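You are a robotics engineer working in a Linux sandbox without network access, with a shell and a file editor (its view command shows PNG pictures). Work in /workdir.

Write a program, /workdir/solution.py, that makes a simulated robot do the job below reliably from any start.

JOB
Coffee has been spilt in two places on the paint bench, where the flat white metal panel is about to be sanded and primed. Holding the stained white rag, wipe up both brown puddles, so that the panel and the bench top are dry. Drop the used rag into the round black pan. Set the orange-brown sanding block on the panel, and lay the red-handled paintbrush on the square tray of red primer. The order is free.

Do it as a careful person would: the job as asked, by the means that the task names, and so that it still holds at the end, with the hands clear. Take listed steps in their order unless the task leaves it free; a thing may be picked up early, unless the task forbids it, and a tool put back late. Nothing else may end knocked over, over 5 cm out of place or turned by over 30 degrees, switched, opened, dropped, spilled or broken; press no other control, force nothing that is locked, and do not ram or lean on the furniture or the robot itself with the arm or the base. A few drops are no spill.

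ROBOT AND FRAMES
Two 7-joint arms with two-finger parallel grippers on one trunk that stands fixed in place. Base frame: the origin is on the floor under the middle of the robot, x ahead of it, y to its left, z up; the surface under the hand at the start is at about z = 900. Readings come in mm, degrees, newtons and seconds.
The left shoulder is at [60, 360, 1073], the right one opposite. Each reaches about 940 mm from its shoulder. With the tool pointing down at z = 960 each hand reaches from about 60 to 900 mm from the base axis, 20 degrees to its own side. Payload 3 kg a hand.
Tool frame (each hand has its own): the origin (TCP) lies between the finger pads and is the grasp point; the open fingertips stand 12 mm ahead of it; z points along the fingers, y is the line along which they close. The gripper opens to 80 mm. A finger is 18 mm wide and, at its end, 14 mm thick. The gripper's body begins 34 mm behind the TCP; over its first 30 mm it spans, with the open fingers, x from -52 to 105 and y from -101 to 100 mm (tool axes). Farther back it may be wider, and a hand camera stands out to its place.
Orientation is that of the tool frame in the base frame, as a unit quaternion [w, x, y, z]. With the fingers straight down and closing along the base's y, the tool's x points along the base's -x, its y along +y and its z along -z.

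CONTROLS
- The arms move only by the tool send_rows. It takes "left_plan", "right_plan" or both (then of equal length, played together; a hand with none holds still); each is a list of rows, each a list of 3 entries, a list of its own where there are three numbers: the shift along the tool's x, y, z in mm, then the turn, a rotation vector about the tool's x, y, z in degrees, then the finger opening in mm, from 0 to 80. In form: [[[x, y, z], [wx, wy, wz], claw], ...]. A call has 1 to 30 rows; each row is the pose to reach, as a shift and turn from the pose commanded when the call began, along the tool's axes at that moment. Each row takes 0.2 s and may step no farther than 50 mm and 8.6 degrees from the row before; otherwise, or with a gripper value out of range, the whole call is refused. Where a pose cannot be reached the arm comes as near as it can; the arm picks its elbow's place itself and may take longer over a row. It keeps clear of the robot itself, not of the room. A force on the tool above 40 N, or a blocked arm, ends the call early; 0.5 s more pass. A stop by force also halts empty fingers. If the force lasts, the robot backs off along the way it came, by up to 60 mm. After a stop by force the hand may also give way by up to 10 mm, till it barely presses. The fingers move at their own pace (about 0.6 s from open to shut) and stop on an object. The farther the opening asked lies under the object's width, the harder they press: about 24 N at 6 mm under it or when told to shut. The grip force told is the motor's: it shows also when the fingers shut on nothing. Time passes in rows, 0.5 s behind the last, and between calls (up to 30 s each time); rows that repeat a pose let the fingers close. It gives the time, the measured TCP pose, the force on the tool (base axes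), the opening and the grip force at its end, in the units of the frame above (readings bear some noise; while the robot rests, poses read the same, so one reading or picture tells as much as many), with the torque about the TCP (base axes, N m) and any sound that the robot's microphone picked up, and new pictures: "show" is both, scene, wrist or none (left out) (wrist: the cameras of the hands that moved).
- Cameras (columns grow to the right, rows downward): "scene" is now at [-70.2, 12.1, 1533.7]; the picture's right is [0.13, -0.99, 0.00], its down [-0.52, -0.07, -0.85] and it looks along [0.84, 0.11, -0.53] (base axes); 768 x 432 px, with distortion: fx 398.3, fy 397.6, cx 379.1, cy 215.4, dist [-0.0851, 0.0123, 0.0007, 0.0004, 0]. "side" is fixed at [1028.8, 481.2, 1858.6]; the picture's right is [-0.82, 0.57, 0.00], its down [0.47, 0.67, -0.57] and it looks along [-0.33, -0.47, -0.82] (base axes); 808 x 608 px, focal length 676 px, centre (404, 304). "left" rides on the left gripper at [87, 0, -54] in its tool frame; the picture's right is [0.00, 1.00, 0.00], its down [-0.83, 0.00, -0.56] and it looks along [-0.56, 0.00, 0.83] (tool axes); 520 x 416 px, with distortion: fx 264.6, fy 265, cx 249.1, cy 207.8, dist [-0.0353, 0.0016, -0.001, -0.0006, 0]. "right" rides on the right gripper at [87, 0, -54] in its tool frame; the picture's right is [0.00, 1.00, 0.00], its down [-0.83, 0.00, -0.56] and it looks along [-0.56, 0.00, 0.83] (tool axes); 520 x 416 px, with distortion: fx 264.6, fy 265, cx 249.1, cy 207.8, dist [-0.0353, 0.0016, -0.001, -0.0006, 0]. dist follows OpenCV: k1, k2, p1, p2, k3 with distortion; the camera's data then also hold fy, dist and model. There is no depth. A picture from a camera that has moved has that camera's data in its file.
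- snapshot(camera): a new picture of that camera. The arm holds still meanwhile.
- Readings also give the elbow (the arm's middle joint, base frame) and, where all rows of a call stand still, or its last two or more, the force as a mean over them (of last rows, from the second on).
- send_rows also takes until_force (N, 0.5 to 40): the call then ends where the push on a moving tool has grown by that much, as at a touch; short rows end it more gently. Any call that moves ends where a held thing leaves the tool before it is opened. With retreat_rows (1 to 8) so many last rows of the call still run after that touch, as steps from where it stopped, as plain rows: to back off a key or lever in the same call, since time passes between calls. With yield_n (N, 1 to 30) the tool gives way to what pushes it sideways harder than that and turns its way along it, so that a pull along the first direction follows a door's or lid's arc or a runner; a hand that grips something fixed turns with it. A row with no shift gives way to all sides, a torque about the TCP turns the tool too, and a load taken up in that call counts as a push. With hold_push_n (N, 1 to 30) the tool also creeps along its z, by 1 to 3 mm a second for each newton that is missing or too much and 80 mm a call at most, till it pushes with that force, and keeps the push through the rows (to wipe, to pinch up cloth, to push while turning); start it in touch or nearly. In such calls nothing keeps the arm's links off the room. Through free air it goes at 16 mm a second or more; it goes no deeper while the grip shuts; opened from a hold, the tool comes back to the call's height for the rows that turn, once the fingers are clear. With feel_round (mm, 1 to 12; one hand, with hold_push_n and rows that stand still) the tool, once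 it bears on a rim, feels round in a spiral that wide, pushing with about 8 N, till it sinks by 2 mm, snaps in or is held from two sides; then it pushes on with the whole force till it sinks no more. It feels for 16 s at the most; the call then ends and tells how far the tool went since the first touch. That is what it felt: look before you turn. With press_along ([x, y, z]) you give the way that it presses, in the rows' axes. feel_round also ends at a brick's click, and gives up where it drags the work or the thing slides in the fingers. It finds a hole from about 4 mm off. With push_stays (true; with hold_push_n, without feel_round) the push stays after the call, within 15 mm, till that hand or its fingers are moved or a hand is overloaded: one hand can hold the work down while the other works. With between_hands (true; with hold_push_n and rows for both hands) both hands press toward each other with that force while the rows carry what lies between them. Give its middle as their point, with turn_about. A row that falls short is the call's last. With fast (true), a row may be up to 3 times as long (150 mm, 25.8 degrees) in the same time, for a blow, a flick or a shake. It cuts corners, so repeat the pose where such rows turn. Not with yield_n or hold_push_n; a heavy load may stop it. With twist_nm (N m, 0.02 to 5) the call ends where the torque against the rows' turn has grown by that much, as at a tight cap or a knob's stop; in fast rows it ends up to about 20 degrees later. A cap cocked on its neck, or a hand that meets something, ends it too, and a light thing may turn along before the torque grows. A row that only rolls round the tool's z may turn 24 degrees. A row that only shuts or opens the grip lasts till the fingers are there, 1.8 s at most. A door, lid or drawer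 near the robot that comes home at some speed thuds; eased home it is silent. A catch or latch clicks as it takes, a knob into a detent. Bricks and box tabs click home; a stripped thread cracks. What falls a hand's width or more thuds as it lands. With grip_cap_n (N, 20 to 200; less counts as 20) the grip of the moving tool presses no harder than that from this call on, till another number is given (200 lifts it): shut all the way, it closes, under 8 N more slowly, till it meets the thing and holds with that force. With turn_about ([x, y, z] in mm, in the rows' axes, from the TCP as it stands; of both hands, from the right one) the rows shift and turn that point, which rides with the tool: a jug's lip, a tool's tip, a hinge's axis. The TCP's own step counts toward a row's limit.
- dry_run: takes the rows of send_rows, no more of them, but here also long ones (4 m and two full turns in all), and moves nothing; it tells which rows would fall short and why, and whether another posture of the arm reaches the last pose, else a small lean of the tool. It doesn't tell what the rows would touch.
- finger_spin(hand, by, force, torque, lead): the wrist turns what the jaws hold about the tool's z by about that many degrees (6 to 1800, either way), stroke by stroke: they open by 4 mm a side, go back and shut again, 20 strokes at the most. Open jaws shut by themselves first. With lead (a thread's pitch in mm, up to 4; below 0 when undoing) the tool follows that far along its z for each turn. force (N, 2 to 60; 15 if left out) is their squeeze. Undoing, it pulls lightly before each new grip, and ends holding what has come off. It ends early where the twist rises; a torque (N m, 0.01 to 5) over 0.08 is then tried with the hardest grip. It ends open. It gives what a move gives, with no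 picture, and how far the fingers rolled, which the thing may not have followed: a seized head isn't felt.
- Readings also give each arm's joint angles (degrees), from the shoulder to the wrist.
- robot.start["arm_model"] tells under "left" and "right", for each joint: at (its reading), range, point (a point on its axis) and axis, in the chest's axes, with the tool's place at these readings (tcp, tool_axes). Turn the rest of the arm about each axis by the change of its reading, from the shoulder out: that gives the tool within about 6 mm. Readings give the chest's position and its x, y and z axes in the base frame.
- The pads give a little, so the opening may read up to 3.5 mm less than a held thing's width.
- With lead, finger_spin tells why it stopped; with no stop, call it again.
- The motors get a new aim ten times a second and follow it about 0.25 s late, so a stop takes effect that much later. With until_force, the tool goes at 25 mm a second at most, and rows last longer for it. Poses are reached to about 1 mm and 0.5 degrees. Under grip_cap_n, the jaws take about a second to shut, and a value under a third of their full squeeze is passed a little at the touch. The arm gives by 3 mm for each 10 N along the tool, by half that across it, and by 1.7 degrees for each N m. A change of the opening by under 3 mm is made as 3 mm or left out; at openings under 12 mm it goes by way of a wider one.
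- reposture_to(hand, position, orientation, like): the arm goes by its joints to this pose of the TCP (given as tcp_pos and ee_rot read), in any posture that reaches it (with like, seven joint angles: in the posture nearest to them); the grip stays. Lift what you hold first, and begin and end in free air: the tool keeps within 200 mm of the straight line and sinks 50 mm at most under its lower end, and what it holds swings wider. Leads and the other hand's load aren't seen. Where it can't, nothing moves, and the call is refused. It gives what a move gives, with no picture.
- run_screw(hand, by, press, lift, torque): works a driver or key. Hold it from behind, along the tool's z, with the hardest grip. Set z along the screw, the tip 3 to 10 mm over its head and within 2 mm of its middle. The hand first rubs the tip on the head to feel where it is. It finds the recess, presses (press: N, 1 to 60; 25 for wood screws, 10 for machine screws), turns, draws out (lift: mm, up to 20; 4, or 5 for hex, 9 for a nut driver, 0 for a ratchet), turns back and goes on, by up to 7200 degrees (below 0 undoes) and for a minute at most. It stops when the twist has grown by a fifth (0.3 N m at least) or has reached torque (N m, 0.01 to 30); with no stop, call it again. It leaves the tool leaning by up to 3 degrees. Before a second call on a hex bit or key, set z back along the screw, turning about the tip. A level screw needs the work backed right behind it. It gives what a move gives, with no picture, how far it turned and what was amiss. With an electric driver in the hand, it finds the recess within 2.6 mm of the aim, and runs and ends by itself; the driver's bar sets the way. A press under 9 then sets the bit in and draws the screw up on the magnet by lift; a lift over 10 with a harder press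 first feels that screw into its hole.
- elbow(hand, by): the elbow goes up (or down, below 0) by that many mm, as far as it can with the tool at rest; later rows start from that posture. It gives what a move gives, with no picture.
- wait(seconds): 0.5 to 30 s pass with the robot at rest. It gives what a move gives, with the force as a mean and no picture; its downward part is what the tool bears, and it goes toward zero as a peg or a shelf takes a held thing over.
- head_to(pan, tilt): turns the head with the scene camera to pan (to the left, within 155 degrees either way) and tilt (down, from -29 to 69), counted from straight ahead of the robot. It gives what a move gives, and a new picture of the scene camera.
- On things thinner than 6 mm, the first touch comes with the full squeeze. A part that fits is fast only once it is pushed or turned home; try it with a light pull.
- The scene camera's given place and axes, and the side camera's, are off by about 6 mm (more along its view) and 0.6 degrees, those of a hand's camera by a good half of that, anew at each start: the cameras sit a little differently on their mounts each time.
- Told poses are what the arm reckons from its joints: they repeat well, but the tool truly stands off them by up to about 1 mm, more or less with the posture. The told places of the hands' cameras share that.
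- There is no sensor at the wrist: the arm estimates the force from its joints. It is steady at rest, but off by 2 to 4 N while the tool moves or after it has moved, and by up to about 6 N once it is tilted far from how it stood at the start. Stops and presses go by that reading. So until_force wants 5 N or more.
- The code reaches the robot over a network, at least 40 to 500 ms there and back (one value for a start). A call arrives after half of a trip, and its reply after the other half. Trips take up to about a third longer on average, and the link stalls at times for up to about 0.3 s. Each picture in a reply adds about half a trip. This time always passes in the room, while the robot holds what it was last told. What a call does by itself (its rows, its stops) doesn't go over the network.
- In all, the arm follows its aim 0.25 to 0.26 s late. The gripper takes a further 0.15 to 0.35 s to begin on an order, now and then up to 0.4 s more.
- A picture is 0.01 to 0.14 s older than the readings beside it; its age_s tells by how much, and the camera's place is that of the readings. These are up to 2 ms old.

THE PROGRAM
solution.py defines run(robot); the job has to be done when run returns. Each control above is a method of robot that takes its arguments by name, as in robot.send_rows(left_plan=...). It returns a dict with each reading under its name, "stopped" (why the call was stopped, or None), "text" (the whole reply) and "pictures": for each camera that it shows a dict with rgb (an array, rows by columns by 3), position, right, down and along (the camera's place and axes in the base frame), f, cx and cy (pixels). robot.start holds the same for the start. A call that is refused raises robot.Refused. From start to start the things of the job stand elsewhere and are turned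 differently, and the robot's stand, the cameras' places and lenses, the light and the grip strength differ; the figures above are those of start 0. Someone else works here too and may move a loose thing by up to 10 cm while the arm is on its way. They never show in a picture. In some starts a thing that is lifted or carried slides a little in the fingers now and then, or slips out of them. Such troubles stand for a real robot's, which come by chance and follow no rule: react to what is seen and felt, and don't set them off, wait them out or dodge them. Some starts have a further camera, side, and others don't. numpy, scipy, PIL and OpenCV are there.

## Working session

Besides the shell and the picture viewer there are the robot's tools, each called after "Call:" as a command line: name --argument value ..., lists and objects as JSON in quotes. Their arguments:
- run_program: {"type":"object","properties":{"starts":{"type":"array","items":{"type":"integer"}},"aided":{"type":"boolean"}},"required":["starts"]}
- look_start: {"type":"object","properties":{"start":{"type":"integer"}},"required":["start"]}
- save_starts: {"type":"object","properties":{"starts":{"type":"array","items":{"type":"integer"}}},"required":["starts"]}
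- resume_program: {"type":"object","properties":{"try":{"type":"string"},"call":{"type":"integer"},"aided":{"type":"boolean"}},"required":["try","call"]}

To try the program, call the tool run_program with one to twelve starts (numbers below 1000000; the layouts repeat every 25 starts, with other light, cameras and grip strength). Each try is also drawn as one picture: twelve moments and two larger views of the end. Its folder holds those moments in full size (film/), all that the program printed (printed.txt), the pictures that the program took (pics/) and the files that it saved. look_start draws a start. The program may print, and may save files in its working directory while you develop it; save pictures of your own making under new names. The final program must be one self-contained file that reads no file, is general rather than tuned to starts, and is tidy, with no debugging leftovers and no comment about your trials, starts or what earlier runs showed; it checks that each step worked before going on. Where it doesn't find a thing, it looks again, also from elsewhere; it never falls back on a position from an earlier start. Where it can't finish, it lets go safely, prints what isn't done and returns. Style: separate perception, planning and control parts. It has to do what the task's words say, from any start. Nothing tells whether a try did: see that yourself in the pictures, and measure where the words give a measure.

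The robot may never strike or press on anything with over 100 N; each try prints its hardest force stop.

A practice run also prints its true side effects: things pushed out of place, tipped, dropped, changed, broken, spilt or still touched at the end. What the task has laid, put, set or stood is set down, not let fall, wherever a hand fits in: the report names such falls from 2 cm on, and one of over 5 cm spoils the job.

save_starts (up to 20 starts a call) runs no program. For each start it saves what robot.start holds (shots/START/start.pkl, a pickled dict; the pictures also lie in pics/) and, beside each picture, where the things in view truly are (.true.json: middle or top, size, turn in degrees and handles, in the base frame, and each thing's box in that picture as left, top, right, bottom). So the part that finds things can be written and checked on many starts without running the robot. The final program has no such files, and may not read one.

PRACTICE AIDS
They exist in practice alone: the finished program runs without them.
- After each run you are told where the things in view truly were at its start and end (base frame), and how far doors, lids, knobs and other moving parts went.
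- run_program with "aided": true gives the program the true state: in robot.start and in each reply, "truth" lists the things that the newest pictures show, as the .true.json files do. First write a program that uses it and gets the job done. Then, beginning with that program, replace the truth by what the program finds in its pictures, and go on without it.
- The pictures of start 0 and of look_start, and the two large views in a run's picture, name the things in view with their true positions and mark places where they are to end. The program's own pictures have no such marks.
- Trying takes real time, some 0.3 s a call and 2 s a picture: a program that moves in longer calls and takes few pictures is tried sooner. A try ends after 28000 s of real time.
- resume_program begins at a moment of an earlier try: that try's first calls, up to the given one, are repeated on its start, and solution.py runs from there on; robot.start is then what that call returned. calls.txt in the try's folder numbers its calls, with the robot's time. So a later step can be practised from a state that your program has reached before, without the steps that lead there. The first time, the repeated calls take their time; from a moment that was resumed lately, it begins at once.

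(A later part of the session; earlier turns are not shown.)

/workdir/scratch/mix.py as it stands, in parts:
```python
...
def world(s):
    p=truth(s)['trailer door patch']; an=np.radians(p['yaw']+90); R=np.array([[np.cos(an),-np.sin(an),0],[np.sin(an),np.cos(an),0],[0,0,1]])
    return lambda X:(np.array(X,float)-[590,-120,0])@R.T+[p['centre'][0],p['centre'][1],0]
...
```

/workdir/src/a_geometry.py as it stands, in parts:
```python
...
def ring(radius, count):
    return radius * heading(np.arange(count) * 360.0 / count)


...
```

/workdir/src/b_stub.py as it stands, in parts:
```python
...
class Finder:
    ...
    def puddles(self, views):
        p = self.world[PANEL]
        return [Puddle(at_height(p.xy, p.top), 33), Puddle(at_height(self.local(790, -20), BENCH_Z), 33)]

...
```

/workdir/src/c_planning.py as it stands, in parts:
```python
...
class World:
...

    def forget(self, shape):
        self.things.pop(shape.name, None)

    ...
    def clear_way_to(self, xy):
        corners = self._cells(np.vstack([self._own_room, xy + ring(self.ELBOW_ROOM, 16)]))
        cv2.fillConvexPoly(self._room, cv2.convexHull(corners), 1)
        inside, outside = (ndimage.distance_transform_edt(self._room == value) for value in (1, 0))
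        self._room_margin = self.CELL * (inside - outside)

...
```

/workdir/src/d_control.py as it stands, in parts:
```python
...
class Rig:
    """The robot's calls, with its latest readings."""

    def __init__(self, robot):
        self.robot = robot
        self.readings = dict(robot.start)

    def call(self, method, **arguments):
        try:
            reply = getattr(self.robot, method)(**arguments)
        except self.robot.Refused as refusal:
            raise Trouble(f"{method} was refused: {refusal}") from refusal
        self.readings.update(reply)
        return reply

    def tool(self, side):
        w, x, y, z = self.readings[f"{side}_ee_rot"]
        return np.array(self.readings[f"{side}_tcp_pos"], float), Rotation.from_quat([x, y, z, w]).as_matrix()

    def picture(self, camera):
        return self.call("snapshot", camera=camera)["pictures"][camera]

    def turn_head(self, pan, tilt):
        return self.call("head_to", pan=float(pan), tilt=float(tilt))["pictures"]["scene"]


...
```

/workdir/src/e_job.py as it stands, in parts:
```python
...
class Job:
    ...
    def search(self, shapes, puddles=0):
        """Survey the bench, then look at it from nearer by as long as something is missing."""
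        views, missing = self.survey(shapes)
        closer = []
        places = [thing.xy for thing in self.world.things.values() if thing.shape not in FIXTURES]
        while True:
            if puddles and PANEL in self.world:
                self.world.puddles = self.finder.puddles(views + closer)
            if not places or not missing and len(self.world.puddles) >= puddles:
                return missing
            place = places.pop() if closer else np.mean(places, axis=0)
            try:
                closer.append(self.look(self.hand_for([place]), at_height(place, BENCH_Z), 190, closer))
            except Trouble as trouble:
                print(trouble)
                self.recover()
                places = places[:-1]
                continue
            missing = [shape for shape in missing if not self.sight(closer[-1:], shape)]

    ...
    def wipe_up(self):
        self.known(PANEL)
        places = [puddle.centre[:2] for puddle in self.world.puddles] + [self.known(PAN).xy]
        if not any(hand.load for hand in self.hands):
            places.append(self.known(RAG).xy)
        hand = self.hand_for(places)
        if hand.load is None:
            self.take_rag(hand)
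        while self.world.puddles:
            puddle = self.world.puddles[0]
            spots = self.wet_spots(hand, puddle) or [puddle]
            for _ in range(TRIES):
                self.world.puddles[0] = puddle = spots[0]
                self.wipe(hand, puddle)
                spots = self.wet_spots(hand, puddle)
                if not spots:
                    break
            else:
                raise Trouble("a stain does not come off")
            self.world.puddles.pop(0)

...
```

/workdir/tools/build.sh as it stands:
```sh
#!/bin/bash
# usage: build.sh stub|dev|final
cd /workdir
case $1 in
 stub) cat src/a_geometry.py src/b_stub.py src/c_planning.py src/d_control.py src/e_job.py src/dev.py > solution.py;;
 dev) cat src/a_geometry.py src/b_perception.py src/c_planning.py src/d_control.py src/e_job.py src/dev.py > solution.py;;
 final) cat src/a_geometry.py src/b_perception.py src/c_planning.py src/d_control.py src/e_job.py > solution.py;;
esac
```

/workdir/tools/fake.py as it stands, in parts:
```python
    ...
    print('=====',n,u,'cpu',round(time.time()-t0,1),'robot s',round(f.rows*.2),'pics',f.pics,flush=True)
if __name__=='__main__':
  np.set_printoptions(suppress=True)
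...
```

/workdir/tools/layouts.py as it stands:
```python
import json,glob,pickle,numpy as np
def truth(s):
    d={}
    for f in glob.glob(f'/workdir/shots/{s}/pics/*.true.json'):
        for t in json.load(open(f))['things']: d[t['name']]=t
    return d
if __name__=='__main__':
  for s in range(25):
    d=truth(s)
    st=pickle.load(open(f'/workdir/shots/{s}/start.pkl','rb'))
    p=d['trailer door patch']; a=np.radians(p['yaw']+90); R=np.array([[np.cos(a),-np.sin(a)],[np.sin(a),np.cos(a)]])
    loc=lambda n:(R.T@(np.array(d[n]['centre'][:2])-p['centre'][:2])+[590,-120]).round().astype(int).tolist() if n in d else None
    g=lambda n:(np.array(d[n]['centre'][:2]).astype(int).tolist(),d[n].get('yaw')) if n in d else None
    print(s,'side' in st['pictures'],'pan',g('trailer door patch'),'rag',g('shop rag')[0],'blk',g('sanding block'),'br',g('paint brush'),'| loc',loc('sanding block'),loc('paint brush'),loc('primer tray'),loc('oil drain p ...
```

```bash
cd /workdir; python3 - <<'EOF'
p='/workdir/src/c_planning.py'; s=open(p).read()
s=s.replace('''    def forget(self, shape):''','''    def note_puddles(self, puddles):
        self.puddles = list(puddles)
        for puddle in puddles:
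            for xy in puddle.centre[:2] + ring(puddle.radius / 2, 4):
                self.clear_way_to(xy)

    def forget(self, shape):''')
open(p,'w').write(s)
p='/workdir/src/e_job.py'; s=open(p).read()
s=s.replace("self.world.puddles = self.finder.puddles(views + closer)","self.world.note_puddles(self.finder.puddles(views + closer))")
s=s.replace('''                self.world.puddles[0] = puddle = spots[0]
''','''                puddle = spots[0]
                self.world.note_puddles([puddle] + self.world.puddles[1:])
''')
open(p,'w').write(s)
EOF
export OMP_NUM_THREADS=1; (python3 tools/fake.py 1 2 3 4 5 8 9 11 12 13 > scratch/f1.txt 2>&1 &) ; python3 tools/fake.py 7 14 15 16 18 19 21 22 24 | grep -v "take rag"; sleep 15; grep -v "take rag" scratch/f1.txt
```

```text
  slide sanding block [511. 898. 943.  36.   8.   9.] [-44. -32.   0.]
  take sanding block left [467. 866. 917. -85.  -1.  15.] 0.0 15.0
  take paintbrush left [319. 577. 916.   7.  -7.  -1.] 20.0 7.5
===== 7 [] cpu 37.2 robot s 252 pics 30
  slide sanding block [912. 240. 946.  53.  24.  12.] [-76. 105.   0.]
  take sanding block left [836. 345. 917. 102.   2.  -7.] 0.0 7.5
  take paintbrush left [676. 140. 916. -65.  -6.  14.] 20.0 -15.0
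===== 14 [] cpu 18.3 robot s 278 pics 30
  take sanding block left [896. 530. 917.  -1.  22.  -0.] 30.0 -22.5
  take paintbrush left [ 707.  319.  916. -157.   14.    6.] 20.0 -15.0
===== 15 [] cpu 14.4 robot s 266 pics 28
  take sanding block left [ 921.  318.  917. -181.   30.   -1.] 30.0 -30.0
  take paintbrush left [702. 305. 916. -74.   2.  -7.] 20.0 -7.5
===== 16 [] cpu 12.6 robot s 249 pics 28
  slide sanding block [ 948.  458.  945. -157.   38.   20.] [-73. -53.   0.]
  take sanding block left [ 877.  406.  917. -143.   12.    9.] 20.0 -15.0
  take paintbrush left [ 769.  419.  916. -118.    4.    7.] 20.0 -7.5
===== 18 [] cpu 17.7 robot s 254 pics 30
  take sanding block left [810. 333. 917.  26.   0.   0.] 0.0 0.0
  take paintbrush left [700. 212. 916. -27. -13.   7.] 20.0 -15.0
===== 19 [] cpu 14.9 robot s 254 pics 28
  slide sanding block [ 925.  489.  944. -170.   32.    5.] [-55.   0.   0.]
  take sanding block left [ 862.  471.  917. -115.    6.   14.] -20.0 15.0
  take paintbrush left [786. 398. 916. -62.   7. -13.] 20.0 -15.0
===== 21 [] cpu 19.5 robot s 264 pics 30
  slide sanding block [731. 399. 943.   4.  12.   1.] [-86. -28.   0.]
  take sanding block left [645. 371. 917. -61.  -0.  -0.] 0.0 0.0
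  take paintbrush left [512. 398. 914. -71.   0.  -0.] 20.0 0.0
===== 22 [] cpu 16.1 robot s 267 pics 30
  take sanding block left [862. 531. 921. -95.   3.  30.] 0.0 30.0
  take paintbrush left [ 735.  305.  916. -131.   10.   11.] 20.0 -15.0
===== 24 [] cpu 14.3 robot s 255 pics 28
  take sanding block left [ 648.  377.  917. -138.   -0.   -0.] 0.0 0.0
  take paintbrush left [489. 301. 914. -97.  -0.  -0.] 20.0 0.0
===== 1 [] cpu 9.7 robot s 248 pics 28
  slide sanding block [ 952.  426.  945. -160.   39.   18.] [-105.  -76.    0.]
  take sanding block left [847. 350. 917. -83.   2. -15.] 0.0 15.0
  take paintbrush left [ 729.  200.  917. -141.   17.   14.] 20.0 22.5
===== 2 [] cpu 18.2 robot s 268 pics 30
  slide sanding block [ 961.  425.  945. -160.   39.   18.] [-105.  -76.    0.]
  take sanding block left [856. 349. 917. -49.  10. -11.] 0.0 15.0
  take paintbrush left [ 656.  242.  916. -161.    7.    2.] 20.0 -7.5
===== 3 [] cpu 22.2 robot s 262 pics 30
  take sanding block left [ 886.  460.  917. -182.   15.   -1.] 0.0 15.0
  take paintbrush left [ 701.  323.  914. -118.    0.    0.] 20.0 0.0
===== 4 [] cpu 16.0 robot s 254 pics 28
  take sanding block left [ 882.  348.  917. -116.   13.   27.] 30.0 -30.0
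  take paintbrush left [ 700.  385.  916. -143.   12.    9.] 20.0 -15.0
===== 5 [] cpu 13.7 robot s 248 pics 28
  slide sanding block [ 914.  396.  944. -177.   22.    1.] [-44. -32.   0.]
  take sanding block left [ 870.  364.  917. -107.    7.   22.] 0.0 22.5
  take paintbrush left [ 814.  450.  916. -137.    5.    5.] 20.0 -7.5
===== 8 [] cpu 14.6 robot s 256 pics 30
  take sanding block left [ 900.  479.  917. -152.   20.   11.] -30.0 22.5
  take paintbrush left [697. 277. 916. -67.  -3.   7.] 20.0 -7.5
===== 9 [] cpu 13.1 robot s 242 pics 28
  slide sanding block [ 945.  501.  945. -155.   37.   21.] [ -76. -105.    0.]
  take sanding block left [ 869.  396.  917. -131.   10.   11.] 0.0 15.0
  take paintbrush left [ 735.  277.  916. -162.  -14.   -5.] 20.0 -15.0
===== 11 [] cpu 17.2 robot s 275 pics 30
  slide sanding block [ 904.  485.  944. -171.   22.    3.] [-105.  -76.    0.]
  take sanding block left [799. 409. 917. -86.  -0.  -0.] 0.0 0.0
  take paintbrush left [721. 217. 916. -89.  -0.  15.] 20.0 -15.0
===== 12 [] cpu 18.0 robot s 278 pics 30
  take sanding block left [ 877.  483.  917. -145.   12.    9.] 30.0 -15.0
  take paintbrush left [ 693.  316.  916. -140.    6.    5.] 20.0 -7.5
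===== 13 [] cpu 15.1 robot s 243 pics 28
```

```bash
cd /workdir; tools/build.sh stub; python3 -c "import ast;ast.parse(open('solution.py').read())"
```

```text
(no output)
```

Call:
run_program --starts '[27,45,32,25]' --aided true

```text
start 27: the program ran to its end; ended at 314 s after 119 calls; force stops 0; side effects: none; picture: runs/010_start27/film.png
truly, at the start (base frame, mm): shop rag middle [721.0, -369.0, 901.0], its own corners [[698.0, -245.0, 901.0], [599.0, -391.0, 901.0], [743.0, -487.0, 903.0], [843.0, -349.0, 901.0]], 100% lying open; oil drain pan middle [537.0, -269.0, 930.0], turned 45.0 degrees; sanding block middle [952.0, 426.0, 915.0], turned -83.0 degrees; trailer door patch middle [544.0, -7.0, 906.0], turned -135.0 degrees; paint brush middle [713.0, 187.0, 908.0], turned 39.0 degrees; primer tray middle [841.0, 120.0, 908.0], turned 45.0 degrees
truly, at the end (base frame, mm): shop rag middle [531.0, -279.0, 920.0], its own corners [[476.0, -278.0, 905.0], [471.0, -286.0, 905.0], [562.0, -316.0, 905.0], [613.0, -284.0, 905.0]], 33% lying open; oil drain pan middle [537.0, -269.0, 930.0], turned 45.0 degrees; sanding block middle [544.0, -7.0, 927.0], turned -135.0 degrees; trailer door patch middle [544.0, -7.0, 906.0], turned -135.0 degrees; paint brush middle [840.0, 119.0, 923.0], turned 15.0 degrees; primer tray middle [841.0, 120.0, 908.0], turned 45.0 degrees
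truly, parts that move: spray gun trigger turns from 0 (shut) to 22 (open) degrees: -0 at the start, -0 to -0 on the way, -0 at the end; paint mixer timer dial turns from 0 (shut) to 180 (open) degrees: 0 at the start, 0 to 0 on the way, 0 at the end; paint bench disc drawer slides from 0 (shut) to 359 (open) mm: 0 at the start, 0 to 0 on the way, 0 at the end; paint mixer lid turns from 0 (shut) to 100 (open) degrees: -0 at the start, -0 to -0 on the way, -0 at the end; paint bench buckle drawer slides from 0 (shut) to 359 (open) mm: 0 at the start, 0 to 0 on the way, 0 at the end
  [moved] None put/pick_up/locate:sanding block sanding block [952. 426. 915.] [847. 349. 915.]
UNDONE [] 313.5

start 45: the program ran to its end; ended at 311 s after 118 calls; force stops 0; side effects: none; picture: runs/010_start45/film.png
truly, at the start (base frame, mm): shop rag middle [685.0, -333.0, 901.0], its own corners [[663.0, -210.0, 901.0], [563.0, -356.0, 901.0], [708.0, -452.0, 903.0], [807.0, -314.0, 901.0]], 100% lying open; oil drain pan middle [502.0, -233.0, 930.0], turned 45.0 degrees; sanding block middle [961.0, 261.0, 915.0], turned -107.0 degrees; trailer door patch middle [509.0, 28.0, 906.0], turned -135.0 degrees; paint brush middle [675.0, 239.0, 908.0], turned -167.0 degrees; primer tray middle [806.0, 155.0, 908.0], turned 45.0 degrees
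truly, at the end (base frame, mm): shop rag middle [486.0, -232.0, 927.0], its own corners [[454.0, -188.0, 905.0], [443.0, -212.0, 905.0], [468.0, -245.0, 905.0], [523.0, -294.0, 905.0]], 31% lying open; oil drain pan middle [502.0, -233.0, 930.0], turned 45.0 degrees; sanding block middle [509.0, 27.0, 927.0], turned -134.0 degrees; trailer door patch middle [509.0, 28.0, 906.0], turned -135.0 degrees; paint brush middle [806.0, 156.0, 923.0], turned -164.0 degrees; primer tray middle [806.0, 155.0, 908.0], turned 45.0 degrees
truly, parts that move: spray gun trigger turns from 0 (shut) to 22 (open) degrees: -0 at the start, -0 to -0 on the way, -0 at the end; paint mixer lid turns from 0 (shut) to 100 (open) degrees: -0 at the start, -0 to -0 on the way, -0 at the end; paint mixer timer dial turns from 0 (shut) to 180 (open) degrees: 0 at the start, 0 to 0 on the way, 0 at the end; paint bench disc drawer slides from 0 (shut) to 359 (open) mm: 0 at the start, 0 to 0 on the way, 0 at the end; paint bench buckle drawer slides from 0 (shut) to 359 (open) mm: 0 at the start, 0 to 0 on the way, 0 at the end
  [moved] None put/pick_up/locate:sanding block sanding block [961. 261. 915.] [824. 360. 915.]
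UNDONE [] 311.0

start 32: the program ran to its end; ended at 305 s after 115 calls; force stops 0; side effects: none; picture: runs/010_start32/film.png
truly, at the start (base frame, mm): shop rag middle [770.0, 249.0, 901.0], its own corners [[667.0, 320.0, 901.0], [700.0, 147.0, 901.0], [870.0, 181.0, 903.0], [842.0, 349.0, 901.0]], 100% lying open; oil drain pan middle [570.0, 190.0, 930.0], turned 90.0 degrees; sanding block middle [511.0, 898.0, 915.0], turned 95.0 degrees; trailer door patch middle [390.0, 380.0, 906.0], turned -90.0 degrees; paint brush middle [339.0, 579.0, 908.0], turned -173.0 degrees; primer tray middle [510.0, 680.0, 908.0], turned 90.0 degrees
truly, at the end (base frame, mm): shop rag middle [568.0, 179.0, 922.0], its own corners [[632.0, 164.0, 905.0], [526.0, 200.0, 905.0], [507.0, 190.0, 905.0], [606.0, 186.0, 905.0]], 27% lying open; oil drain pan middle [570.0, 190.0, 930.0], turned 90.0 degrees; sanding block middle [390.0, 381.0, 927.0], turned 120.0 degrees; trailer door patch middle [390.0, 380.0, 906.0], turned -90.0 degrees; paint brush middle [511.0, 679.0, 923.0], turned -90.0 degrees; primer tray middle [510.0, 680.0, 908.0], turned 90.0 degrees
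truly, parts that move: spray gun trigger turns from 0 (shut) to 22 (open) degrees: -0 at the start, -0 to -0 on the way, -0 at the end; paint mixer lid turns from 0 (shut) to 100 (open) degrees: -0 at the start, -0 to -0 on the way, -0 at the end; paint mixer timer dial turns from 0 (shut) to 180 (open) degrees: 0 at the start, 0 to 0 on the way, 0 at the end; paint bench disc drawer slides from 0 (shut) to 359 (open) mm: 0 at the start, 0 to 0 on the way, 0 at the end; paint bench buckle drawer slides from 0 (shut) to 359 (open) mm: 0 at the start, 0 to 0 on the way, 0 at the end
  [moved] None put/pick_up/locate:sanding block sanding block [511. 898. 915.] [466. 866. 915.]
UNDONE [] 305.1

start 25: the program ran to its end; ended at 320 s after 104 calls; force stops 0; side effects: none; picture: runs/010_start25/film.png
truly, at the start (base frame, mm): shop rag middle [970.0, -251.0, 901.0], its own corners [[867.0, -180.0, 901.0], [900.0, -353.0, 901.0], [1070.0, -319.0, 903.0], [1042.0, -151.0, 901.0]], 100% lying open; oil drain pan middle [770.0, -310.0, 930.0], turned 90.0 degrees; sanding block middle [617.0, 437.0, 915.0], turned -93.0 degrees; trailer door patch middle [590.0, -120.0, 906.0], turned -90.0 degrees; paint brush middle [496.0, 283.0, 908.0], turned -92.0 degrees; primer tray middle [710.0, 180.0, 908.0], turned 90.0 degrees; paint mixer lid middle [908.0, 480.0, 1157.0], turned to -0.0 degrees (shut 0.0, open 100.0); sealed enamel can middle [590.0, 600.0, 950.0], turned -90.0 degrees; paint mixer timer dial middle [787.0, 530.0, 955.0], turned to 0.0 degrees (shut 0.0, open 180.0)
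truly, at the end (base frame, mm): shop rag middle [778.0, -308.0, 917.0], its own corners [[707.0, -262.0, 905.0], [718.0, -316.0, 905.0], [775.0, -307.0, 905.0], [817.0, -308.0, 905.0]], 37% lying open; oil drain pan middle [770.0, -310.0, 930.0], turned 90.0 degrees; sanding block middle [590.0, -120.0, 927.0], turned -90.0 degrees; trailer door patch middle [590.0, -120.0, 906.0], turned -90.0 degrees; paint brush middle [711.0, 180.0, 923.0], turned -90.0 degrees; primer tray middle [710.0, 180.0, 908.0], turned 90.0 degrees
truly, parts that move: paint mixer lid turns from 0 (shut) to 100 (open) degrees: -0 at the start, -0 to -0 on the way, -0 at the end; paint mixer timer dial turns from 0 (shut) to 180 (open) degrees: 0 at the start, 0 to 0 on the way, 0 at the end; spray gun trigger turns from 0 (shut) to 22 (open) degrees: -0 at the start, -0 to -0 on the way, -0 at the end; paint bench disc drawer slides from 0 (shut) to 359 (open) mm: 0 at the start, 0 to 0 on the way, 0 at the end; paint bench buckle drawer slides from 0 (shut) to 359 (open) mm: 0 at the start, 0 to 0 on the way, 0 at the end
UNDONE [] 319.8
```

Call:
run_program --starts '[26,28,30,31,33,35,36,39,41,42]' --aided true

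```text
start 26: the program ran to its end; ended at 284 s after 105 calls; force stops 0; side effects: none; picture: runs/011_start26/film.png
truly, at the start (base frame, mm): shop rag middle [970.0, -251.0, 901.0], its own corners [[867.0, -180.0, 901.0], [900.0, -353.0, 901.0], [1070.0, -319.0, 903.0], [1042.0, -151.0, 901.0]], 100% lying open; oil drain pan middle [770.0, -310.0, 930.0], turned 90.0 degrees; sanding block middle [648.0, 377.0, 915.0], turned 42.0 degrees; trailer door patch middle [590.0, -120.0, 906.0], turned -90.0 degrees; paint brush middle [487.0, 281.0, 908.0], turned 83.0 degrees; primer tray middle [710.0, 180.0, 908.0], turned 90.0 degrees; paint mixer lid middle [908.0, 480.0, 1157.0], turned to -0.0 degrees (shut 0.0, open 100.0); spray gun middle [990.0, 181.0, 999.0], turned -90.0 degrees; paint mixer timer dial middle [787.0, 530.0, 955.0], turned to 0.0 degrees (shut 0.0, open 180.0); spray gun trigger middle [990.0, 151.0, 964.0], turned to -0.0 degrees (shut 0.0, open 22.0); spray gun hose middle [956.0, 168.0, 906.0]; sealed enamel can middle [590.0, 600.0, 950.0], turned -90.0 degrees
truly, at the end (base frame, mm): shop rag middle [775.0, -298.0, 923.0], its own corners [[727.0, -325.0, 905.0], [741.0, -308.0, 905.0], [788.0, -263.0, 905.0], [778.0, -288.0, 907.0]], 24% lying open; oil drain pan middle [770.0, -310.0, 930.0], turned 90.0 degrees; sanding block middle [591.0, -118.0, 927.0], turned 90.0 degrees; trailer door patch middle [591.0, -119.0, 906.0], turned -90.0 degrees; paint brush middle [711.0, 180.0, 923.0], turned 90.0 degrees; primer tray middle [710.0, 180.0, 908.0], turned 90.0 degrees
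truly, parts that move: paint mixer lid turns from 0 (shut) to 100 (open) degrees: -0 at the start, -0 to -0 on the way, -0 at the end; paint mixer timer dial turns from 0 (shut) to 180 (open) degrees: 0 at the start, 0 to 0 on the way, 0 at the end; spray gun trigger turns from 0 (shut) to 22 (open) degrees: -0 at the start, -0 to -0 on the way, -0 at the end; paint bench disc drawer slides from 0 (shut) to 359 (open) mm: 0 at the start, 0 to 0 on the way, 0 at the end; paint bench buckle drawer slides from 0 (shut) to 359 (open) mm: 0 at the start, 0 to 0 on the way, 0 at the end
UNDONE [] 283.9

start 28: the program ran to its end; ended at 376 s after 135 calls; force stops 0; side effects: none; picture: runs/011_start28/film.png
truly, at the start (base frame, mm): shop rag middle [721.0, -369.0, 901.0], its own corners [[698.0, -245.0, 901.0], [599.0, -391.0, 901.0], [743.0, -487.0, 903.0], [843.0, -349.0, 901.0]], 100% lying open; oil drain pan middle [537.0, -269.0, 930.0], turned 45.0 degrees; sanding block middle [961.0, 425.0, 915.0], turned -49.0 degrees; trailer door patch middle [544.0, -7.0, 906.0], turned -135.0 degrees; paint brush middle [675.0, 250.0, 908.0], turned -161.0 degrees; primer tray middle [841.0, 120.0, 908.0], turned 45.0 degrees
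truly, at the end (base frame, mm): shop rag middle [522.0, -291.0, 923.0], its own corners [[496.0, -252.0, 905.0], [485.0, -293.0, 905.0], [527.0, -289.0, 905.0], [573.0, -309.0, 905.0]], 27% lying open; oil drain pan middle [537.0, -269.0, 930.0], turned 45.0 degrees; sanding block middle [544.0, -8.0, 927.0], turned -135.0 degrees; trailer door patch middle [544.0, -7.0, 906.0], turned -135.0 degrees; paint brush middle [842.0, 119.0, 924.0], turned 180.0 degrees; primer tray middle [841.0, 120.0, 908.0], turned 45.0 degrees
truly, parts that move: spray gun trigger turns from 0 (shut) to 22 (open) degrees: -0 at the start, -0 to -0 on the way, -0 at the end; paint mixer timer dial turns from 0 (shut) to 180 (open) degrees: 0 at the start, 0 to 0 on the way, 0 at the end; paint bench disc drawer slides from 0 (shut) to 359 (open) mm: 0 at the start, 0 to 0 on the way, 0 at the end; paint mixer lid turns from 0 (shut) to 100 (open) degrees: -0 at the start, -0 to -0 on the way, -0 at the end; paint bench buckle drawer slides from 0 (shut) to 359 (open) mm: 0 at the start, 0 to 0 on the way, 0 at the end
  [moved] None put/pick_up/locate:sanding block sanding block [961. 425. 915.] [857. 350. 915.]
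  [stop] 259.9 stopped in row 23 (left hand): the held thing left the tool; the commanded pose is now the measured one
Setback: the left hand did not get there: stopped in row 23 (left hand): the held thing left the tool; the commanded pose is now the measured one
the sanding block is not in the fingers
Setback: the sanding block is not in the fingers
  [moved] None put/pick_up/locate:tray sanding block [857. 350. 915.] [582.  46. 927.]
UNDONE [] 376.1

start 30: the program ran to its end; ended at 282 s after 106 calls; force stops 0; side effects: none; picture: runs/011_start30/film.png
truly, at the start (base frame, mm): shop rag middle [756.0, -263.0, 901.0], its own corners [[734.0, -139.0, 901.0], [634.0, -285.0, 901.0], [779.0, -381.0, 903.0], [878.0, -243.0, 901.0]], 100% lying open; oil drain pan middle [573.0, -163.0, 930.0], turned 45.0 degrees; sanding block middle [895.0, 375.0, 915.0], turned -116.0 degrees; trailer door patch middle [580.0, 99.0, 906.0], turned -135.0 degrees; paint brush middle [716.0, 397.0, 908.0], turned -143.0 degrees; primer tray middle [877.0, 226.0, 908.0], turned 45.0 degrees
truly, at the end (base frame, mm): shop rag middle [560.0, -181.0, 925.0], its own corners [[528.0, -137.0, 905.0], [516.0, -160.0, 905.0], [555.0, -209.0, 905.0], [623.0, -227.0, 905.0]], 30% lying open; oil drain pan middle [573.0, -163.0, 930.0], turned 45.0 degrees; sanding block middle [581.0, 99.0, 927.0], turned -135.0 degrees; trailer door patch middle [580.0, 99.0, 906.0], turned -135.0 degrees; paint brush middle [877.0, 226.0, 923.0], turned -150.0 degrees; primer tray middle [877.0, 226.0, 908.0], turned 45.0 degrees
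truly, parts that move: spray gun trigger turns from 0 (shut) to 22 (open) degrees: -0 at the start, -0 to -0 on the way, -0 at the end; paint mixer timer dial turns from 0 (shut) to 180 (open) degrees: 0 at the start, 0 to 0 on the way, 0 at the end; paint mixer lid turns from 0 (shut) to 100 (open) degrees: -0 at the start, -0 to -0 on the way, -0 at the end; paint bench disc drawer slides from 0 (shut) to 359 (open) mm: 0 at the start, 0 to 0 on the way, 0 at the end; paint bench buckle drawer slides from 0 (shut) to 359 (open) mm: 0 at the start, 0 to 0 on the way, 0 at the end
UNDONE [] 282.0

start 31: the program ran to its end; ended at 381 s after 156 calls; force stops 0; side effects: none; picture: runs/011_start31/film.png
truly, at the start (base frame, mm): shop rag middle [721.0, -298.0, 901.0], its own corners [[698.0, -175.0, 901.0], [599.0, -320.0, 901.0], [743.0, -417.0, 903.0], [843.0, -278.0, 901.0]], 100% lying open; oil drain pan middle [537.0, -198.0, 930.0], turned 45.0 degrees; sanding block middle [945.0, 386.0, 915.0], turned 115.0 degrees; trailer door patch middle [544.0, 64.0, 906.0], turned -135.0 degrees; paint brush middle [769.0, 407.0, 908.0], turned -139.0 degrees; primer tray middle [841.0, 191.0, 908.0], turned 45.0 degrees
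truly, at the end (base frame, mm): shop rag middle [529.0, -210.0, 922.0], its own corners [[482.0, -196.0, 905.0], [465.0, -204.0, 905.0], [550.0, -251.0, 905.0], [600.0, -230.0, 905.0]], 33% lying open; oil drain pan middle [537.0, -198.0, 930.0], turned 45.0 degrees; sanding block middle [544.0, 64.0, 927.0], turned 44.0 degrees; trailer door patch middle [544.0, 64.0, 906.0], turned -135.0 degrees; paint brush middle [842.0, 190.0, 923.0], turned -150.0 degrees; primer tray middle [841.0, 191.0, 908.0], turned 45.0 degrees
truly, parts that move: spray gun trigger turns from 0 (shut) to 22 (open) degrees: -0 at the start, -0 to -0 on the way, -0 at the end; paint mixer lid turns from 0 (shut) to 100 (open) degrees: -0 at the start, -0 to -0 on the way, -0 at the end; paint mixer timer dial turns from 0 (shut) to 180 (open) degrees: 0 at the start, 0 to 0 on the way, 0 at the end; paint bench disc drawer slides from 0 (shut) to 359 (open) mm: 0 at the start, 0 to 0 on the way, 0 at the end; paint bench buckle drawer slides from 0 (shut) to 359 (open) mm: 0 at the start, 0 to 0 on the way, 0 at the end
Setback: no way to draw the sanding block nearer
  [moved] None put/pick_up/locate:sanding block sanding block [945. 386. 915.] [818. 387. 915.]
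  [stop] 294.0 stopped in row 21 (left hand): the held thing left the tool; the commanded pose is now the measured one
Setback: the left hand did not get there: stopped in row 21 (left hand): the held thing left the tool; the commanded pose is now the measured one
Setback: the sanding block is not in the fingers
  [moved] None put/pick_up/locate:panel sanding block [818. 387. 915.] [575.  97. 927.]
  [stop] 322.9 stopped in row 6 (left hand): the held thing left the tool; the commanded pose is now the measured one
Setback: the left hand did not get there: stopped in row 6 (left hand): the held thing left the tool; the commanded pose is now the measured one
Setback: the sanding block is not in the fingers
UNDONE [] 380.8

start 33: the program ran to its end; ended at 288 s after 118 calls; force stops 0; side effects: none; picture: runs/011_start33/film.png
truly, at the start (base frame, mm): shop rag middle [721.0, -298.0, 901.0], its own corners [[698.0, -175.0, 901.0], [599.0, -320.0, 901.0], [743.0, -417.0, 903.0], [843.0, -278.0, 901.0]], 100% lying open; oil drain pan middle [537.0, -198.0, 930.0], turned 45.0 degrees; sanding block middle [914.0, 396.0, 915.0], turned 73.0 degrees; trailer door patch middle [544.0, 64.0, 906.0], turned -135.0 degrees; paint brush middle [829.0, 464.0, 908.0], turned -137.0 degrees; primer tray middle [841.0, 191.0, 908.0], turned 45.0 degrees
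truly, at the end (base frame, mm): shop rag middle [528.0, -207.0, 923.0], its own corners [[468.0, -184.0, 905.0], [486.0, -227.0, 905.0], [544.0, -252.0, 905.0], [580.0, -234.0, 905.0]], 31% lying open; oil drain pan middle [537.0, -198.0, 930.0], turned 45.0 degrees; sanding block middle [544.0, 64.0, 927.0], turned 45.0 degrees; trailer door patch middle [544.0, 64.0, 906.0], turned -135.0 degrees; paint brush middle [840.0, 191.0, 923.0], turned -150.0 degrees; primer tray middle [841.0, 191.0, 908.0], turned 45.0 degrees
truly, parts that move: spray gun trigger turns from 0 (shut) to 22 (open) degrees: -0 at the start, -0 to -0 on the way, -0 at the end; paint mixer timer dial turns from 0 (shut) to 180 (open) degrees: 0 at the start, 0 to 0 on the way, 0 at the end; paint mixer lid turns from 0 (shut) to 100 (open) degrees: -0 at the start, -0 to -0 on the way, -0 at the end; paint bench disc drawer slides from 0 (shut) to 359 (open) mm: 0 at the start, 0 to 0 on the way, 0 at the end; paint bench buckle drawer slides from 0 (shut) to 359 (open) mm: 0 at the start, 0 to 0 on the way, 0 at the end
  [moved] None put/pick_up/locate:sanding block sanding block [914. 396. 915.] [871. 364. 915.]
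UNDONE [] 288.3

start 35: the program ran to its end; ended at 340 s after 117 calls; force stops 0; side effects: none; picture: runs/011_start35/film.png
truly, at the start (base frame, mm): shop rag middle [970.0, -251.0, 901.0], its own corners [[867.0, -180.0, 901.0], [900.0, -353.0, 901.0], [1070.0, -319.0, 903.0], [1042.0, -151.0, 901.0]], 100% lying open; oil drain pan middle [770.0, -310.0, 930.0], turned 90.0 degrees; sanding block middle [733.0, 458.0, 915.0], turned 146.0 degrees; trailer door patch middle [590.0, -120.0, 906.0], turned -90.0 degrees; paint brush middle [539.0, 391.0, 908.0], turned -58.0 degrees; primer tray middle [710.0, 180.0, 908.0], turned 90.0 degrees; paint mixer lid middle [908.0, 480.0, 1157.0], turned to -0.0 degrees (shut 0.0, open 100.0); sealed enamel can middle [590.0, 600.0, 950.0], turned -90.0 degrees; paint mixer timer dial middle [787.0, 530.0, 955.0], turned to 0.0 degrees (shut 0.0, open 180.0)
truly, at the end (base frame, mm): shop rag middle [785.0, -307.0, 925.0], its own corners [[721.0, -321.0, 905.0], [739.0, -300.0, 905.0], [807.0, -280.0, 905.0], [787.0, -294.0, 906.0]], 19% lying open; oil drain pan middle [770.0, -310.0, 930.0], turned 90.0 degrees; sanding block middle [590.0, -120.0, 927.0], turned 90.0 degrees; trailer door patch middle [590.0, -120.0, 906.0], turned -90.0 degrees; paint brush middle [711.0, 180.0, 923.0], turned -90.0 degrees; primer tray middle [710.0, 180.0, 908.0], turned 90.0 degrees
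truly, parts that move: paint mixer lid turns from 0 (shut) to 100 (open) degrees: -0 at the start, -0 to -0 on the way, -0 at the end; paint mixer timer dial turns from 0 (shut) to 180 (open) degrees: 0 at the start, 0 to 0 on the way, 0 at the end; spray gun trigger turns from 0 (shut) to 22 (open) degrees: -0 at the start, -0 to -0 on the way, -0 at the end; paint bench disc drawer slides from 0 (shut) to 359 (open) mm: 0 at the start, 0 to 0 on the way, 0 at the end; paint bench buckle drawer slides from 0 (shut) to 359 (open) mm: 0 at the start, 0 to 0 on the way, 0 at the end
  [moved] None put/pick_up/locate:sanding block sanding block [733. 458. 915.] [679. 458. 915.]
UNDONE [] 339.7

start 36: the program ran to its end; ended at 329 s after 119 calls; force stops 0; side effects: none; picture: runs/011_start36/film.png
truly, at the start (base frame, mm): shop rag middle [756.0, -333.0, 901.0], its own corners [[734.0, -210.0, 901.0], [634.0, -356.0, 901.0], [779.0, -452.0, 903.0], [878.0, -314.0, 901.0]], 100% lying open; oil drain pan middle [573.0, -233.0, 930.0], turned 45.0 degrees; sanding block middle [946.0, 501.0, 915.0], turned 49.0 degrees; trailer door patch middle [580.0, 28.0, 906.0], turned -135.0 degrees; paint brush middle [716.0, 271.0, 908.0], turned 18.0 degrees; primer tray middle [877.0, 155.0, 908.0], turned 45.0 degrees
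truly, at the end (base frame, mm): shop rag middle [559.0, -240.0, 927.0], its own corners [[513.0, -227.0, 905.0], [528.0, -248.0, 905.0], [552.0, -235.0, 905.0], [594.0, -284.0, 905.0]], 25% lying open; oil drain pan middle [573.0, -233.0, 930.0], turned 45.0 degrees; sanding block middle [580.0, 27.0, 927.0], turned 45.0 degrees; trailer door patch middle [580.0, 28.0, 906.0], turned -135.0 degrees; paint brush middle [878.0, 155.0, 924.0], turned 180.0 degrees; primer tray middle [877.0, 155.0, 908.0], turned 45.0 degrees
truly, parts that move: spray gun trigger turns from 0 (shut) to 22 (open) degrees: -0 at the start, -0 to -0 on the way, -0 at the end; paint mixer timer dial turns from 0 (shut) to 180 (open) degrees: 0 at the start, 0 to 0 on the way, 0 at the end; paint bench disc drawer slides from 0 (shut) to 359 (open) mm: 0 at the start, 0 to 0 on the way, 0 at the end; paint mixer lid turns from 0 (shut) to 100 (open) degrees: -0 at the start, -0 to -0 on the way, -0 at the end; paint bench buckle drawer slides from 0 (shut) to 359 (open) mm: 0 at the start, 0 to 0 on the way, 0 at the end
  [moved] None put/pick_up/locate:sanding block sanding block [946. 501. 915.] [870. 396. 915.]
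UNDONE [] 329.3

start 39: the program ran to its end; ended at 329 s after 120 calls; force stops 0; side effects: none; picture: runs/011_start39/film.png
truly, at the start (base frame, mm): shop rag middle [721.0, -369.0, 901.0], its own corners [[698.0, -245.0, 901.0], [599.0, -391.0, 901.0], [743.0, -487.0, 903.0], [843.0, -349.0, 901.0]], 100% lying open; oil drain pan middle [537.0, -269.0, 930.0], turned 45.0 degrees; sanding block middle [911.0, 240.0, 915.0], turned -78.0 degrees; trailer door patch middle [544.0, -7.0, 906.0], turned -135.0 degrees; paint brush middle [668.0, 158.0, 908.0], turned -65.0 degrees; primer tray middle [841.0, 120.0, 908.0], turned 45.0 degrees
truly, at the end (base frame, mm): shop rag middle [526.0, -275.0, 927.0], its own corners [[479.0, -258.0, 905.0], [490.0, -298.0, 905.0], [538.0, -289.0, 905.0], [586.0, -282.0, 905.0]], 29% lying open; oil drain pan middle [537.0, -269.0, 930.0], turned 45.0 degrees; sanding block middle [544.0, -7.0, 927.0], turned -135.0 degrees; trailer door patch middle [544.0, -7.0, 906.0], turned -135.0 degrees; paint brush middle [841.0, 120.0, 923.0], turned -150.0 degrees; primer tray middle [841.0, 120.0, 908.0], turned 45.0 degrees
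truly, parts that move: spray gun trigger turns from 0 (shut) to 22 (open) degrees: -0 at the start, -0 to -0 on the way, -0 at the end; paint mixer lid turns from 0 (shut) to 100 (open) degrees: -0 at the start, -0 to -0 on the way, -0 at the end; paint mixer timer dial turns from 0 (shut) to 180 (open) degrees: 0 at the start, 0 to 0 on the way, 0 at the end; paint bench disc drawer slides from 0 (shut) to 359 (open) mm: 0 at the start, 0 to 0 on the way, 0 at the end; paint bench buckle drawer slides from 0 (shut) to 359 (open) mm: 0 at the start, 0 to 0 on the way, 0 at the end
  [moved] None put/pick_up/locate:sanding block sanding block [911. 240. 915.] [836. 345. 915.]
UNDONE [] 329.2

start 41: the program ran to its end; ended at 298 s after 106 calls; force stops 0; side effects: none; picture: runs/011_start41/film.png
truly, at the start (base frame, mm): shop rag middle [721.0, -298.0, 901.0], its own corners [[698.0, -175.0, 901.0], [599.0, -320.0, 901.0], [743.0, -416.0, 903.0], [843.0, -278.0, 901.0]], 100% lying open; oil drain pan middle [537.0, -198.0, 930.0], turned 45.0 degrees; sanding block middle [951.0, 317.0, 915.0], turned 179.0 degrees; trailer door patch middle [544.0, 64.0, 906.0], turned -135.0 degrees; paint brush middle [708.0, 286.0, 908.0], turned 107.0 degrees; primer tray middle [841.0, 191.0, 908.0], turned 45.0 degrees
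truly, at the end (base frame, mm): shop rag middle [522.0, -206.0, 927.0], its own corners [[466.0, -175.0, 905.0], [490.0, -204.0, 905.0], [531.0, -252.0, 905.0], [545.0, -241.0, 905.0]], 29% lying open; oil drain pan middle [537.0, -198.0, 930.0], turned 45.0 degrees; sanding block middle [544.0, 62.0, 927.0], turned -135.0 degrees; trailer door patch middle [544.0, 64.0, 906.0], turned -135.0 degrees; paint brush middle [839.0, 188.0, 923.0], turned -150.0 degrees; primer tray middle [841.0, 191.0, 908.0], turned 45.0 degrees
truly, parts that move: spray gun trigger turns from 0 (shut) to 22 (open) degrees: -0 at the start, -0 to -0 on the way, -0 at the end; paint mixer lid turns from 0 (shut) to 100 (open) degrees: -0 at the start, -0 to -0 on the way, -0 at the end; paint mixer timer dial turns from 0 (shut) to 180 (open) degrees: 0 at the start, 0 to 0 on the way, 0 at the end; paint bench disc drawer slides from 0 (shut) to 359 (open) mm: 0 at the start, 0 to 0 on the way, 0 at the end; paint bench buckle drawer slides from 0 (shut) to 359 (open) mm: 0 at the start, 0 to 0 on the way, 0 at the end
UNDONE [] 297.5

start 42: the program ran to its end; ended at 404 s after 158 calls; force stops 0; side effects: white rag was laid on the spill, not wiped over it; picture: runs/011_start42/film.png
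truly, at the start (base frame, mm): shop rag middle [756.0, -263.0, 901.0], its own corners [[734.0, -139.0, 901.0], [634.0, -285.0, 901.0], [779.0, -381.0, 903.0], [878.0, -243.0, 901.0]], 100% lying open; oil drain pan middle [601.0, -140.0, 930.0], turned 136.0 degrees; sanding block middle [960.0, 434.0, 915.0], turned 90.0 degrees; trailer door patch middle [580.0, 99.0, 906.0], turned -135.0 degrees; paint brush middle [808.0, 439.0, 908.0], turned 43.0 degrees; primer tray middle [877.0, 226.0, 908.0], turned 45.0 degrees
truly, at the end (base frame, mm): shop rag middle [604.0, -137.0, 927.0], its own corners [[613.0, -172.0, 905.0], [604.0, -207.0, 905.0], [594.0, -117.0, 905.0], [568.0, -75.0, 905.0]], 33% lying open; oil drain pan middle [601.0, -140.0, 930.0], turned 136.0 degrees; sanding block middle [580.0, 99.0, 927.0], turned 45.0 degrees; trailer door patch middle [580.0, 99.0, 906.0], turned -135.0 degrees; paint brush middle [877.0, 226.0, 924.0], turned 0.0 degrees; primer tray middle [877.0, 226.0, 908.0], turned 45.0 degrees
truly, parts that move: spray gun trigger turns from 0 (shut) to 22 (open) degrees: -0 at the start, -0 to -0 on the way, -0 at the end; paint mixer timer dial turns from 0 (shut) to 180 (open) degrees: 0 at the start, 0 to 0 on the way, 0 at the end; paint mixer lid turns from 0 (shut) to 100 (open) degrees: -0 at the start, -0 to -0 on the way, -0 at the end; paint bench disc drawer slides from 0 (shut) to 359 (open) mm: 0 at the start, 0 to 0 on the way, 0 at the end; paint bench buckle drawer slides from 0 (shut) to 359 (open) mm: 0 at the start, 0 to 0 on the way, 0 at the end
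  [stop] 40.5 stopped in row 3 (right hand): the held thing left the tool; the commanded pose is now the measured one
Setback: the right hand did not get there: stopped in row 3 (right hand): the held thing left the tool; the commanded pose is now the measured one
Setback: the rag is not in the pan
Setback: no way to draw the sanding block nearer
  [moved] None put/pick_up/locate:sanding block sanding block [960. 434. 915.] [800. 381. 915.]
UNDONE [] 403.8
```

View /workdir/runs/011_start42/film.png

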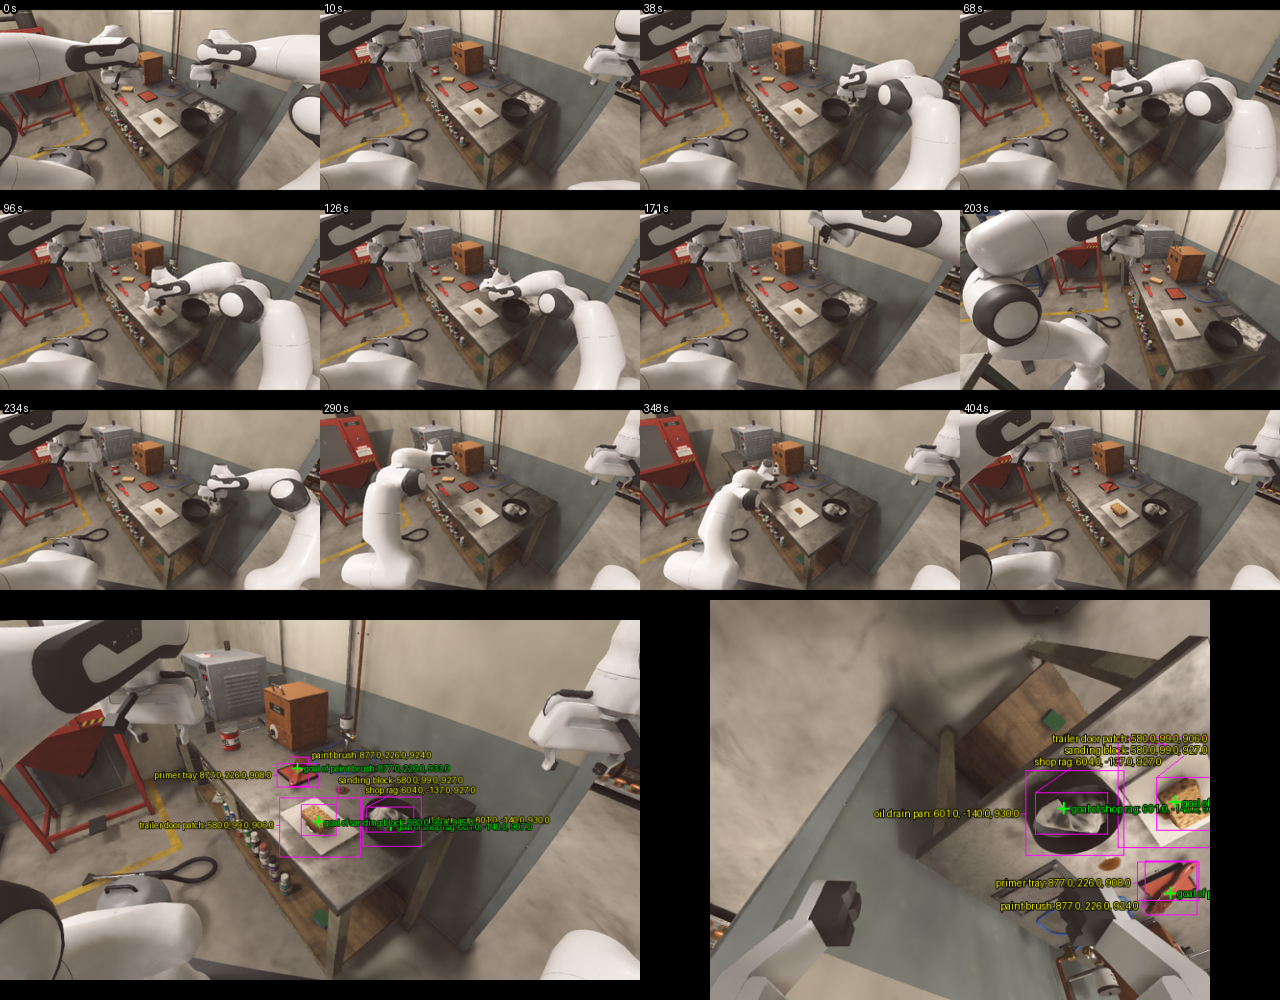

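```bash
cd /workdir; cat > tools/logs.py <<'EOF'
import pickle,sys,cv2,numpy as np
def load(run):
    return pickle.load(open(f'/workdir/runs/{run}/log.pkl','rb'))
def pic(e):
    c=dict(e['pic']); c['rgb']=cv2.imdecode(np.frombuffer(c.pop('png'),np.uint8),1)[...,::-1].copy(); return c
def sheet(ims,out='/workdir/scratch/m.png',cols=4,w=480,h=384):
    rows=(len(ims)+cols-1)//cols; M=np.zeros((rows*h,cols*w,3),np.uint8)
    for k,(im,label) in enumerate(ims):
        s=min(w/im.shape[1],h/im.shape[0]); im=cv2.resize(np.ascontiguousarray(im),None,fx=s,fy=s,interpolation=cv2.INTER_AREA)[:h,:w]
        cv2.putText(im,label,(3,14),0,0.45,(0,0,0),3); cv2.putText(im,label,(3,14),0,0.45,(0,255,255),1)
        r,c=divmod(k,cols); M[r*h:r*h+im.shape[0],c*w:c*w+im.shape[1]]=im
    cv2.imwrite(out,M)
if __name__=='__main__':
    log=load(sys.argv[1])
    if len(sys.argv)==2:
        for i,e in enumerate(log): print(i,e['cam'],e['tag'],e['readings'].get('clock'))
    else:
        idx=[int(a) for a in sys.argv[2:]]
        sheet([(pic(log[i])['rgb'][...,::-1],f"{i} {log[i]['tag']}") for i in idx])
EOF
python3 - <<'EOF'
import sys; sys.path.insert(0,'/workdir/tools')
from logs import *
for i,e in enumerate(load('011_start42')[9:26],9):
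    t=e['truths']['shop rag']; print(i,e['tag'],e['readings']['clock'],e['readings']['right_gripper_width'],t['centre'],t['lies_open'],t['top_z'])
EOF
python3 tools/logs.py 011_start42 9 10 11 12 13 14 15 16 17 18 19 20 21 22 23 24
```

```text
9 wipe_up/take_rag/locate:rag 16.6 79.9 [756.0, -263.0, 901.0] 1.0 909.0
10 wipe_up/take_rag/approach:rag 21.1 60.1 [756.0, -263.0, 901.0] 1.0 909.0
11 wipe_up/wet_spots 54.8 1.0 [757.0, -270.0, 901.0] 1.0 912.0
12 wipe_up/wet_spots 109.0 1.0 [757.0, -270.0, 901.0] 1.0 912.0
13 wipe_up/wet_spots 113.8 1.0 [757.0, -270.0, 901.0] 1.0 912.0
14 wipe_up/wet_spots 164.8 1.0 [757.0, -270.0, 901.0] 1.0 912.0
15 bin_rag/locate:pan 171.1 1.0 [757.0, -270.0, 901.0] 1.0 912.0
16 bin_rag 177.2 1.0 [757.0, -270.0, 901.0] 1.0 912.0
17 bin_rag 188.0 79.9 [757.0, -270.0, 901.0] 1.0 912.0
18 bin_rag 190.2 79.9 [757.0, -270.0, 901.0] 1.0 912.0
19 bin_rag/known:rag/search/survey 202.8 79.9 [757.0, -270.0, 901.0] 1.0 912.0
20 bin_rag/known:rag/search/survey 204.7 79.9 [757.0, -270.0, 901.0] 1.0 912.0
21 bin_rag/known:rag/search/survey 206.2 79.9 [757.0, -270.0, 901.0] 1.0 912.0
22 bin_rag/known:rag/search/survey 206.2 79.9 [757.0, -270.0, 901.0] 1.0 912.0
23 bin_rag/known:rag/search/survey 206.2 79.9 [757.0, -270.0, 901.0] 1.0 912.0
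24 bin_rag/take_rag/locate:rag 212.4 79.9 [757.0, -270.0, 901.0] 1.0 912.0
25 bin_rag/take_rag/approach:rag 217.0 60.1 [757.0, -270.0, 901.0] 1.0 912.0
```

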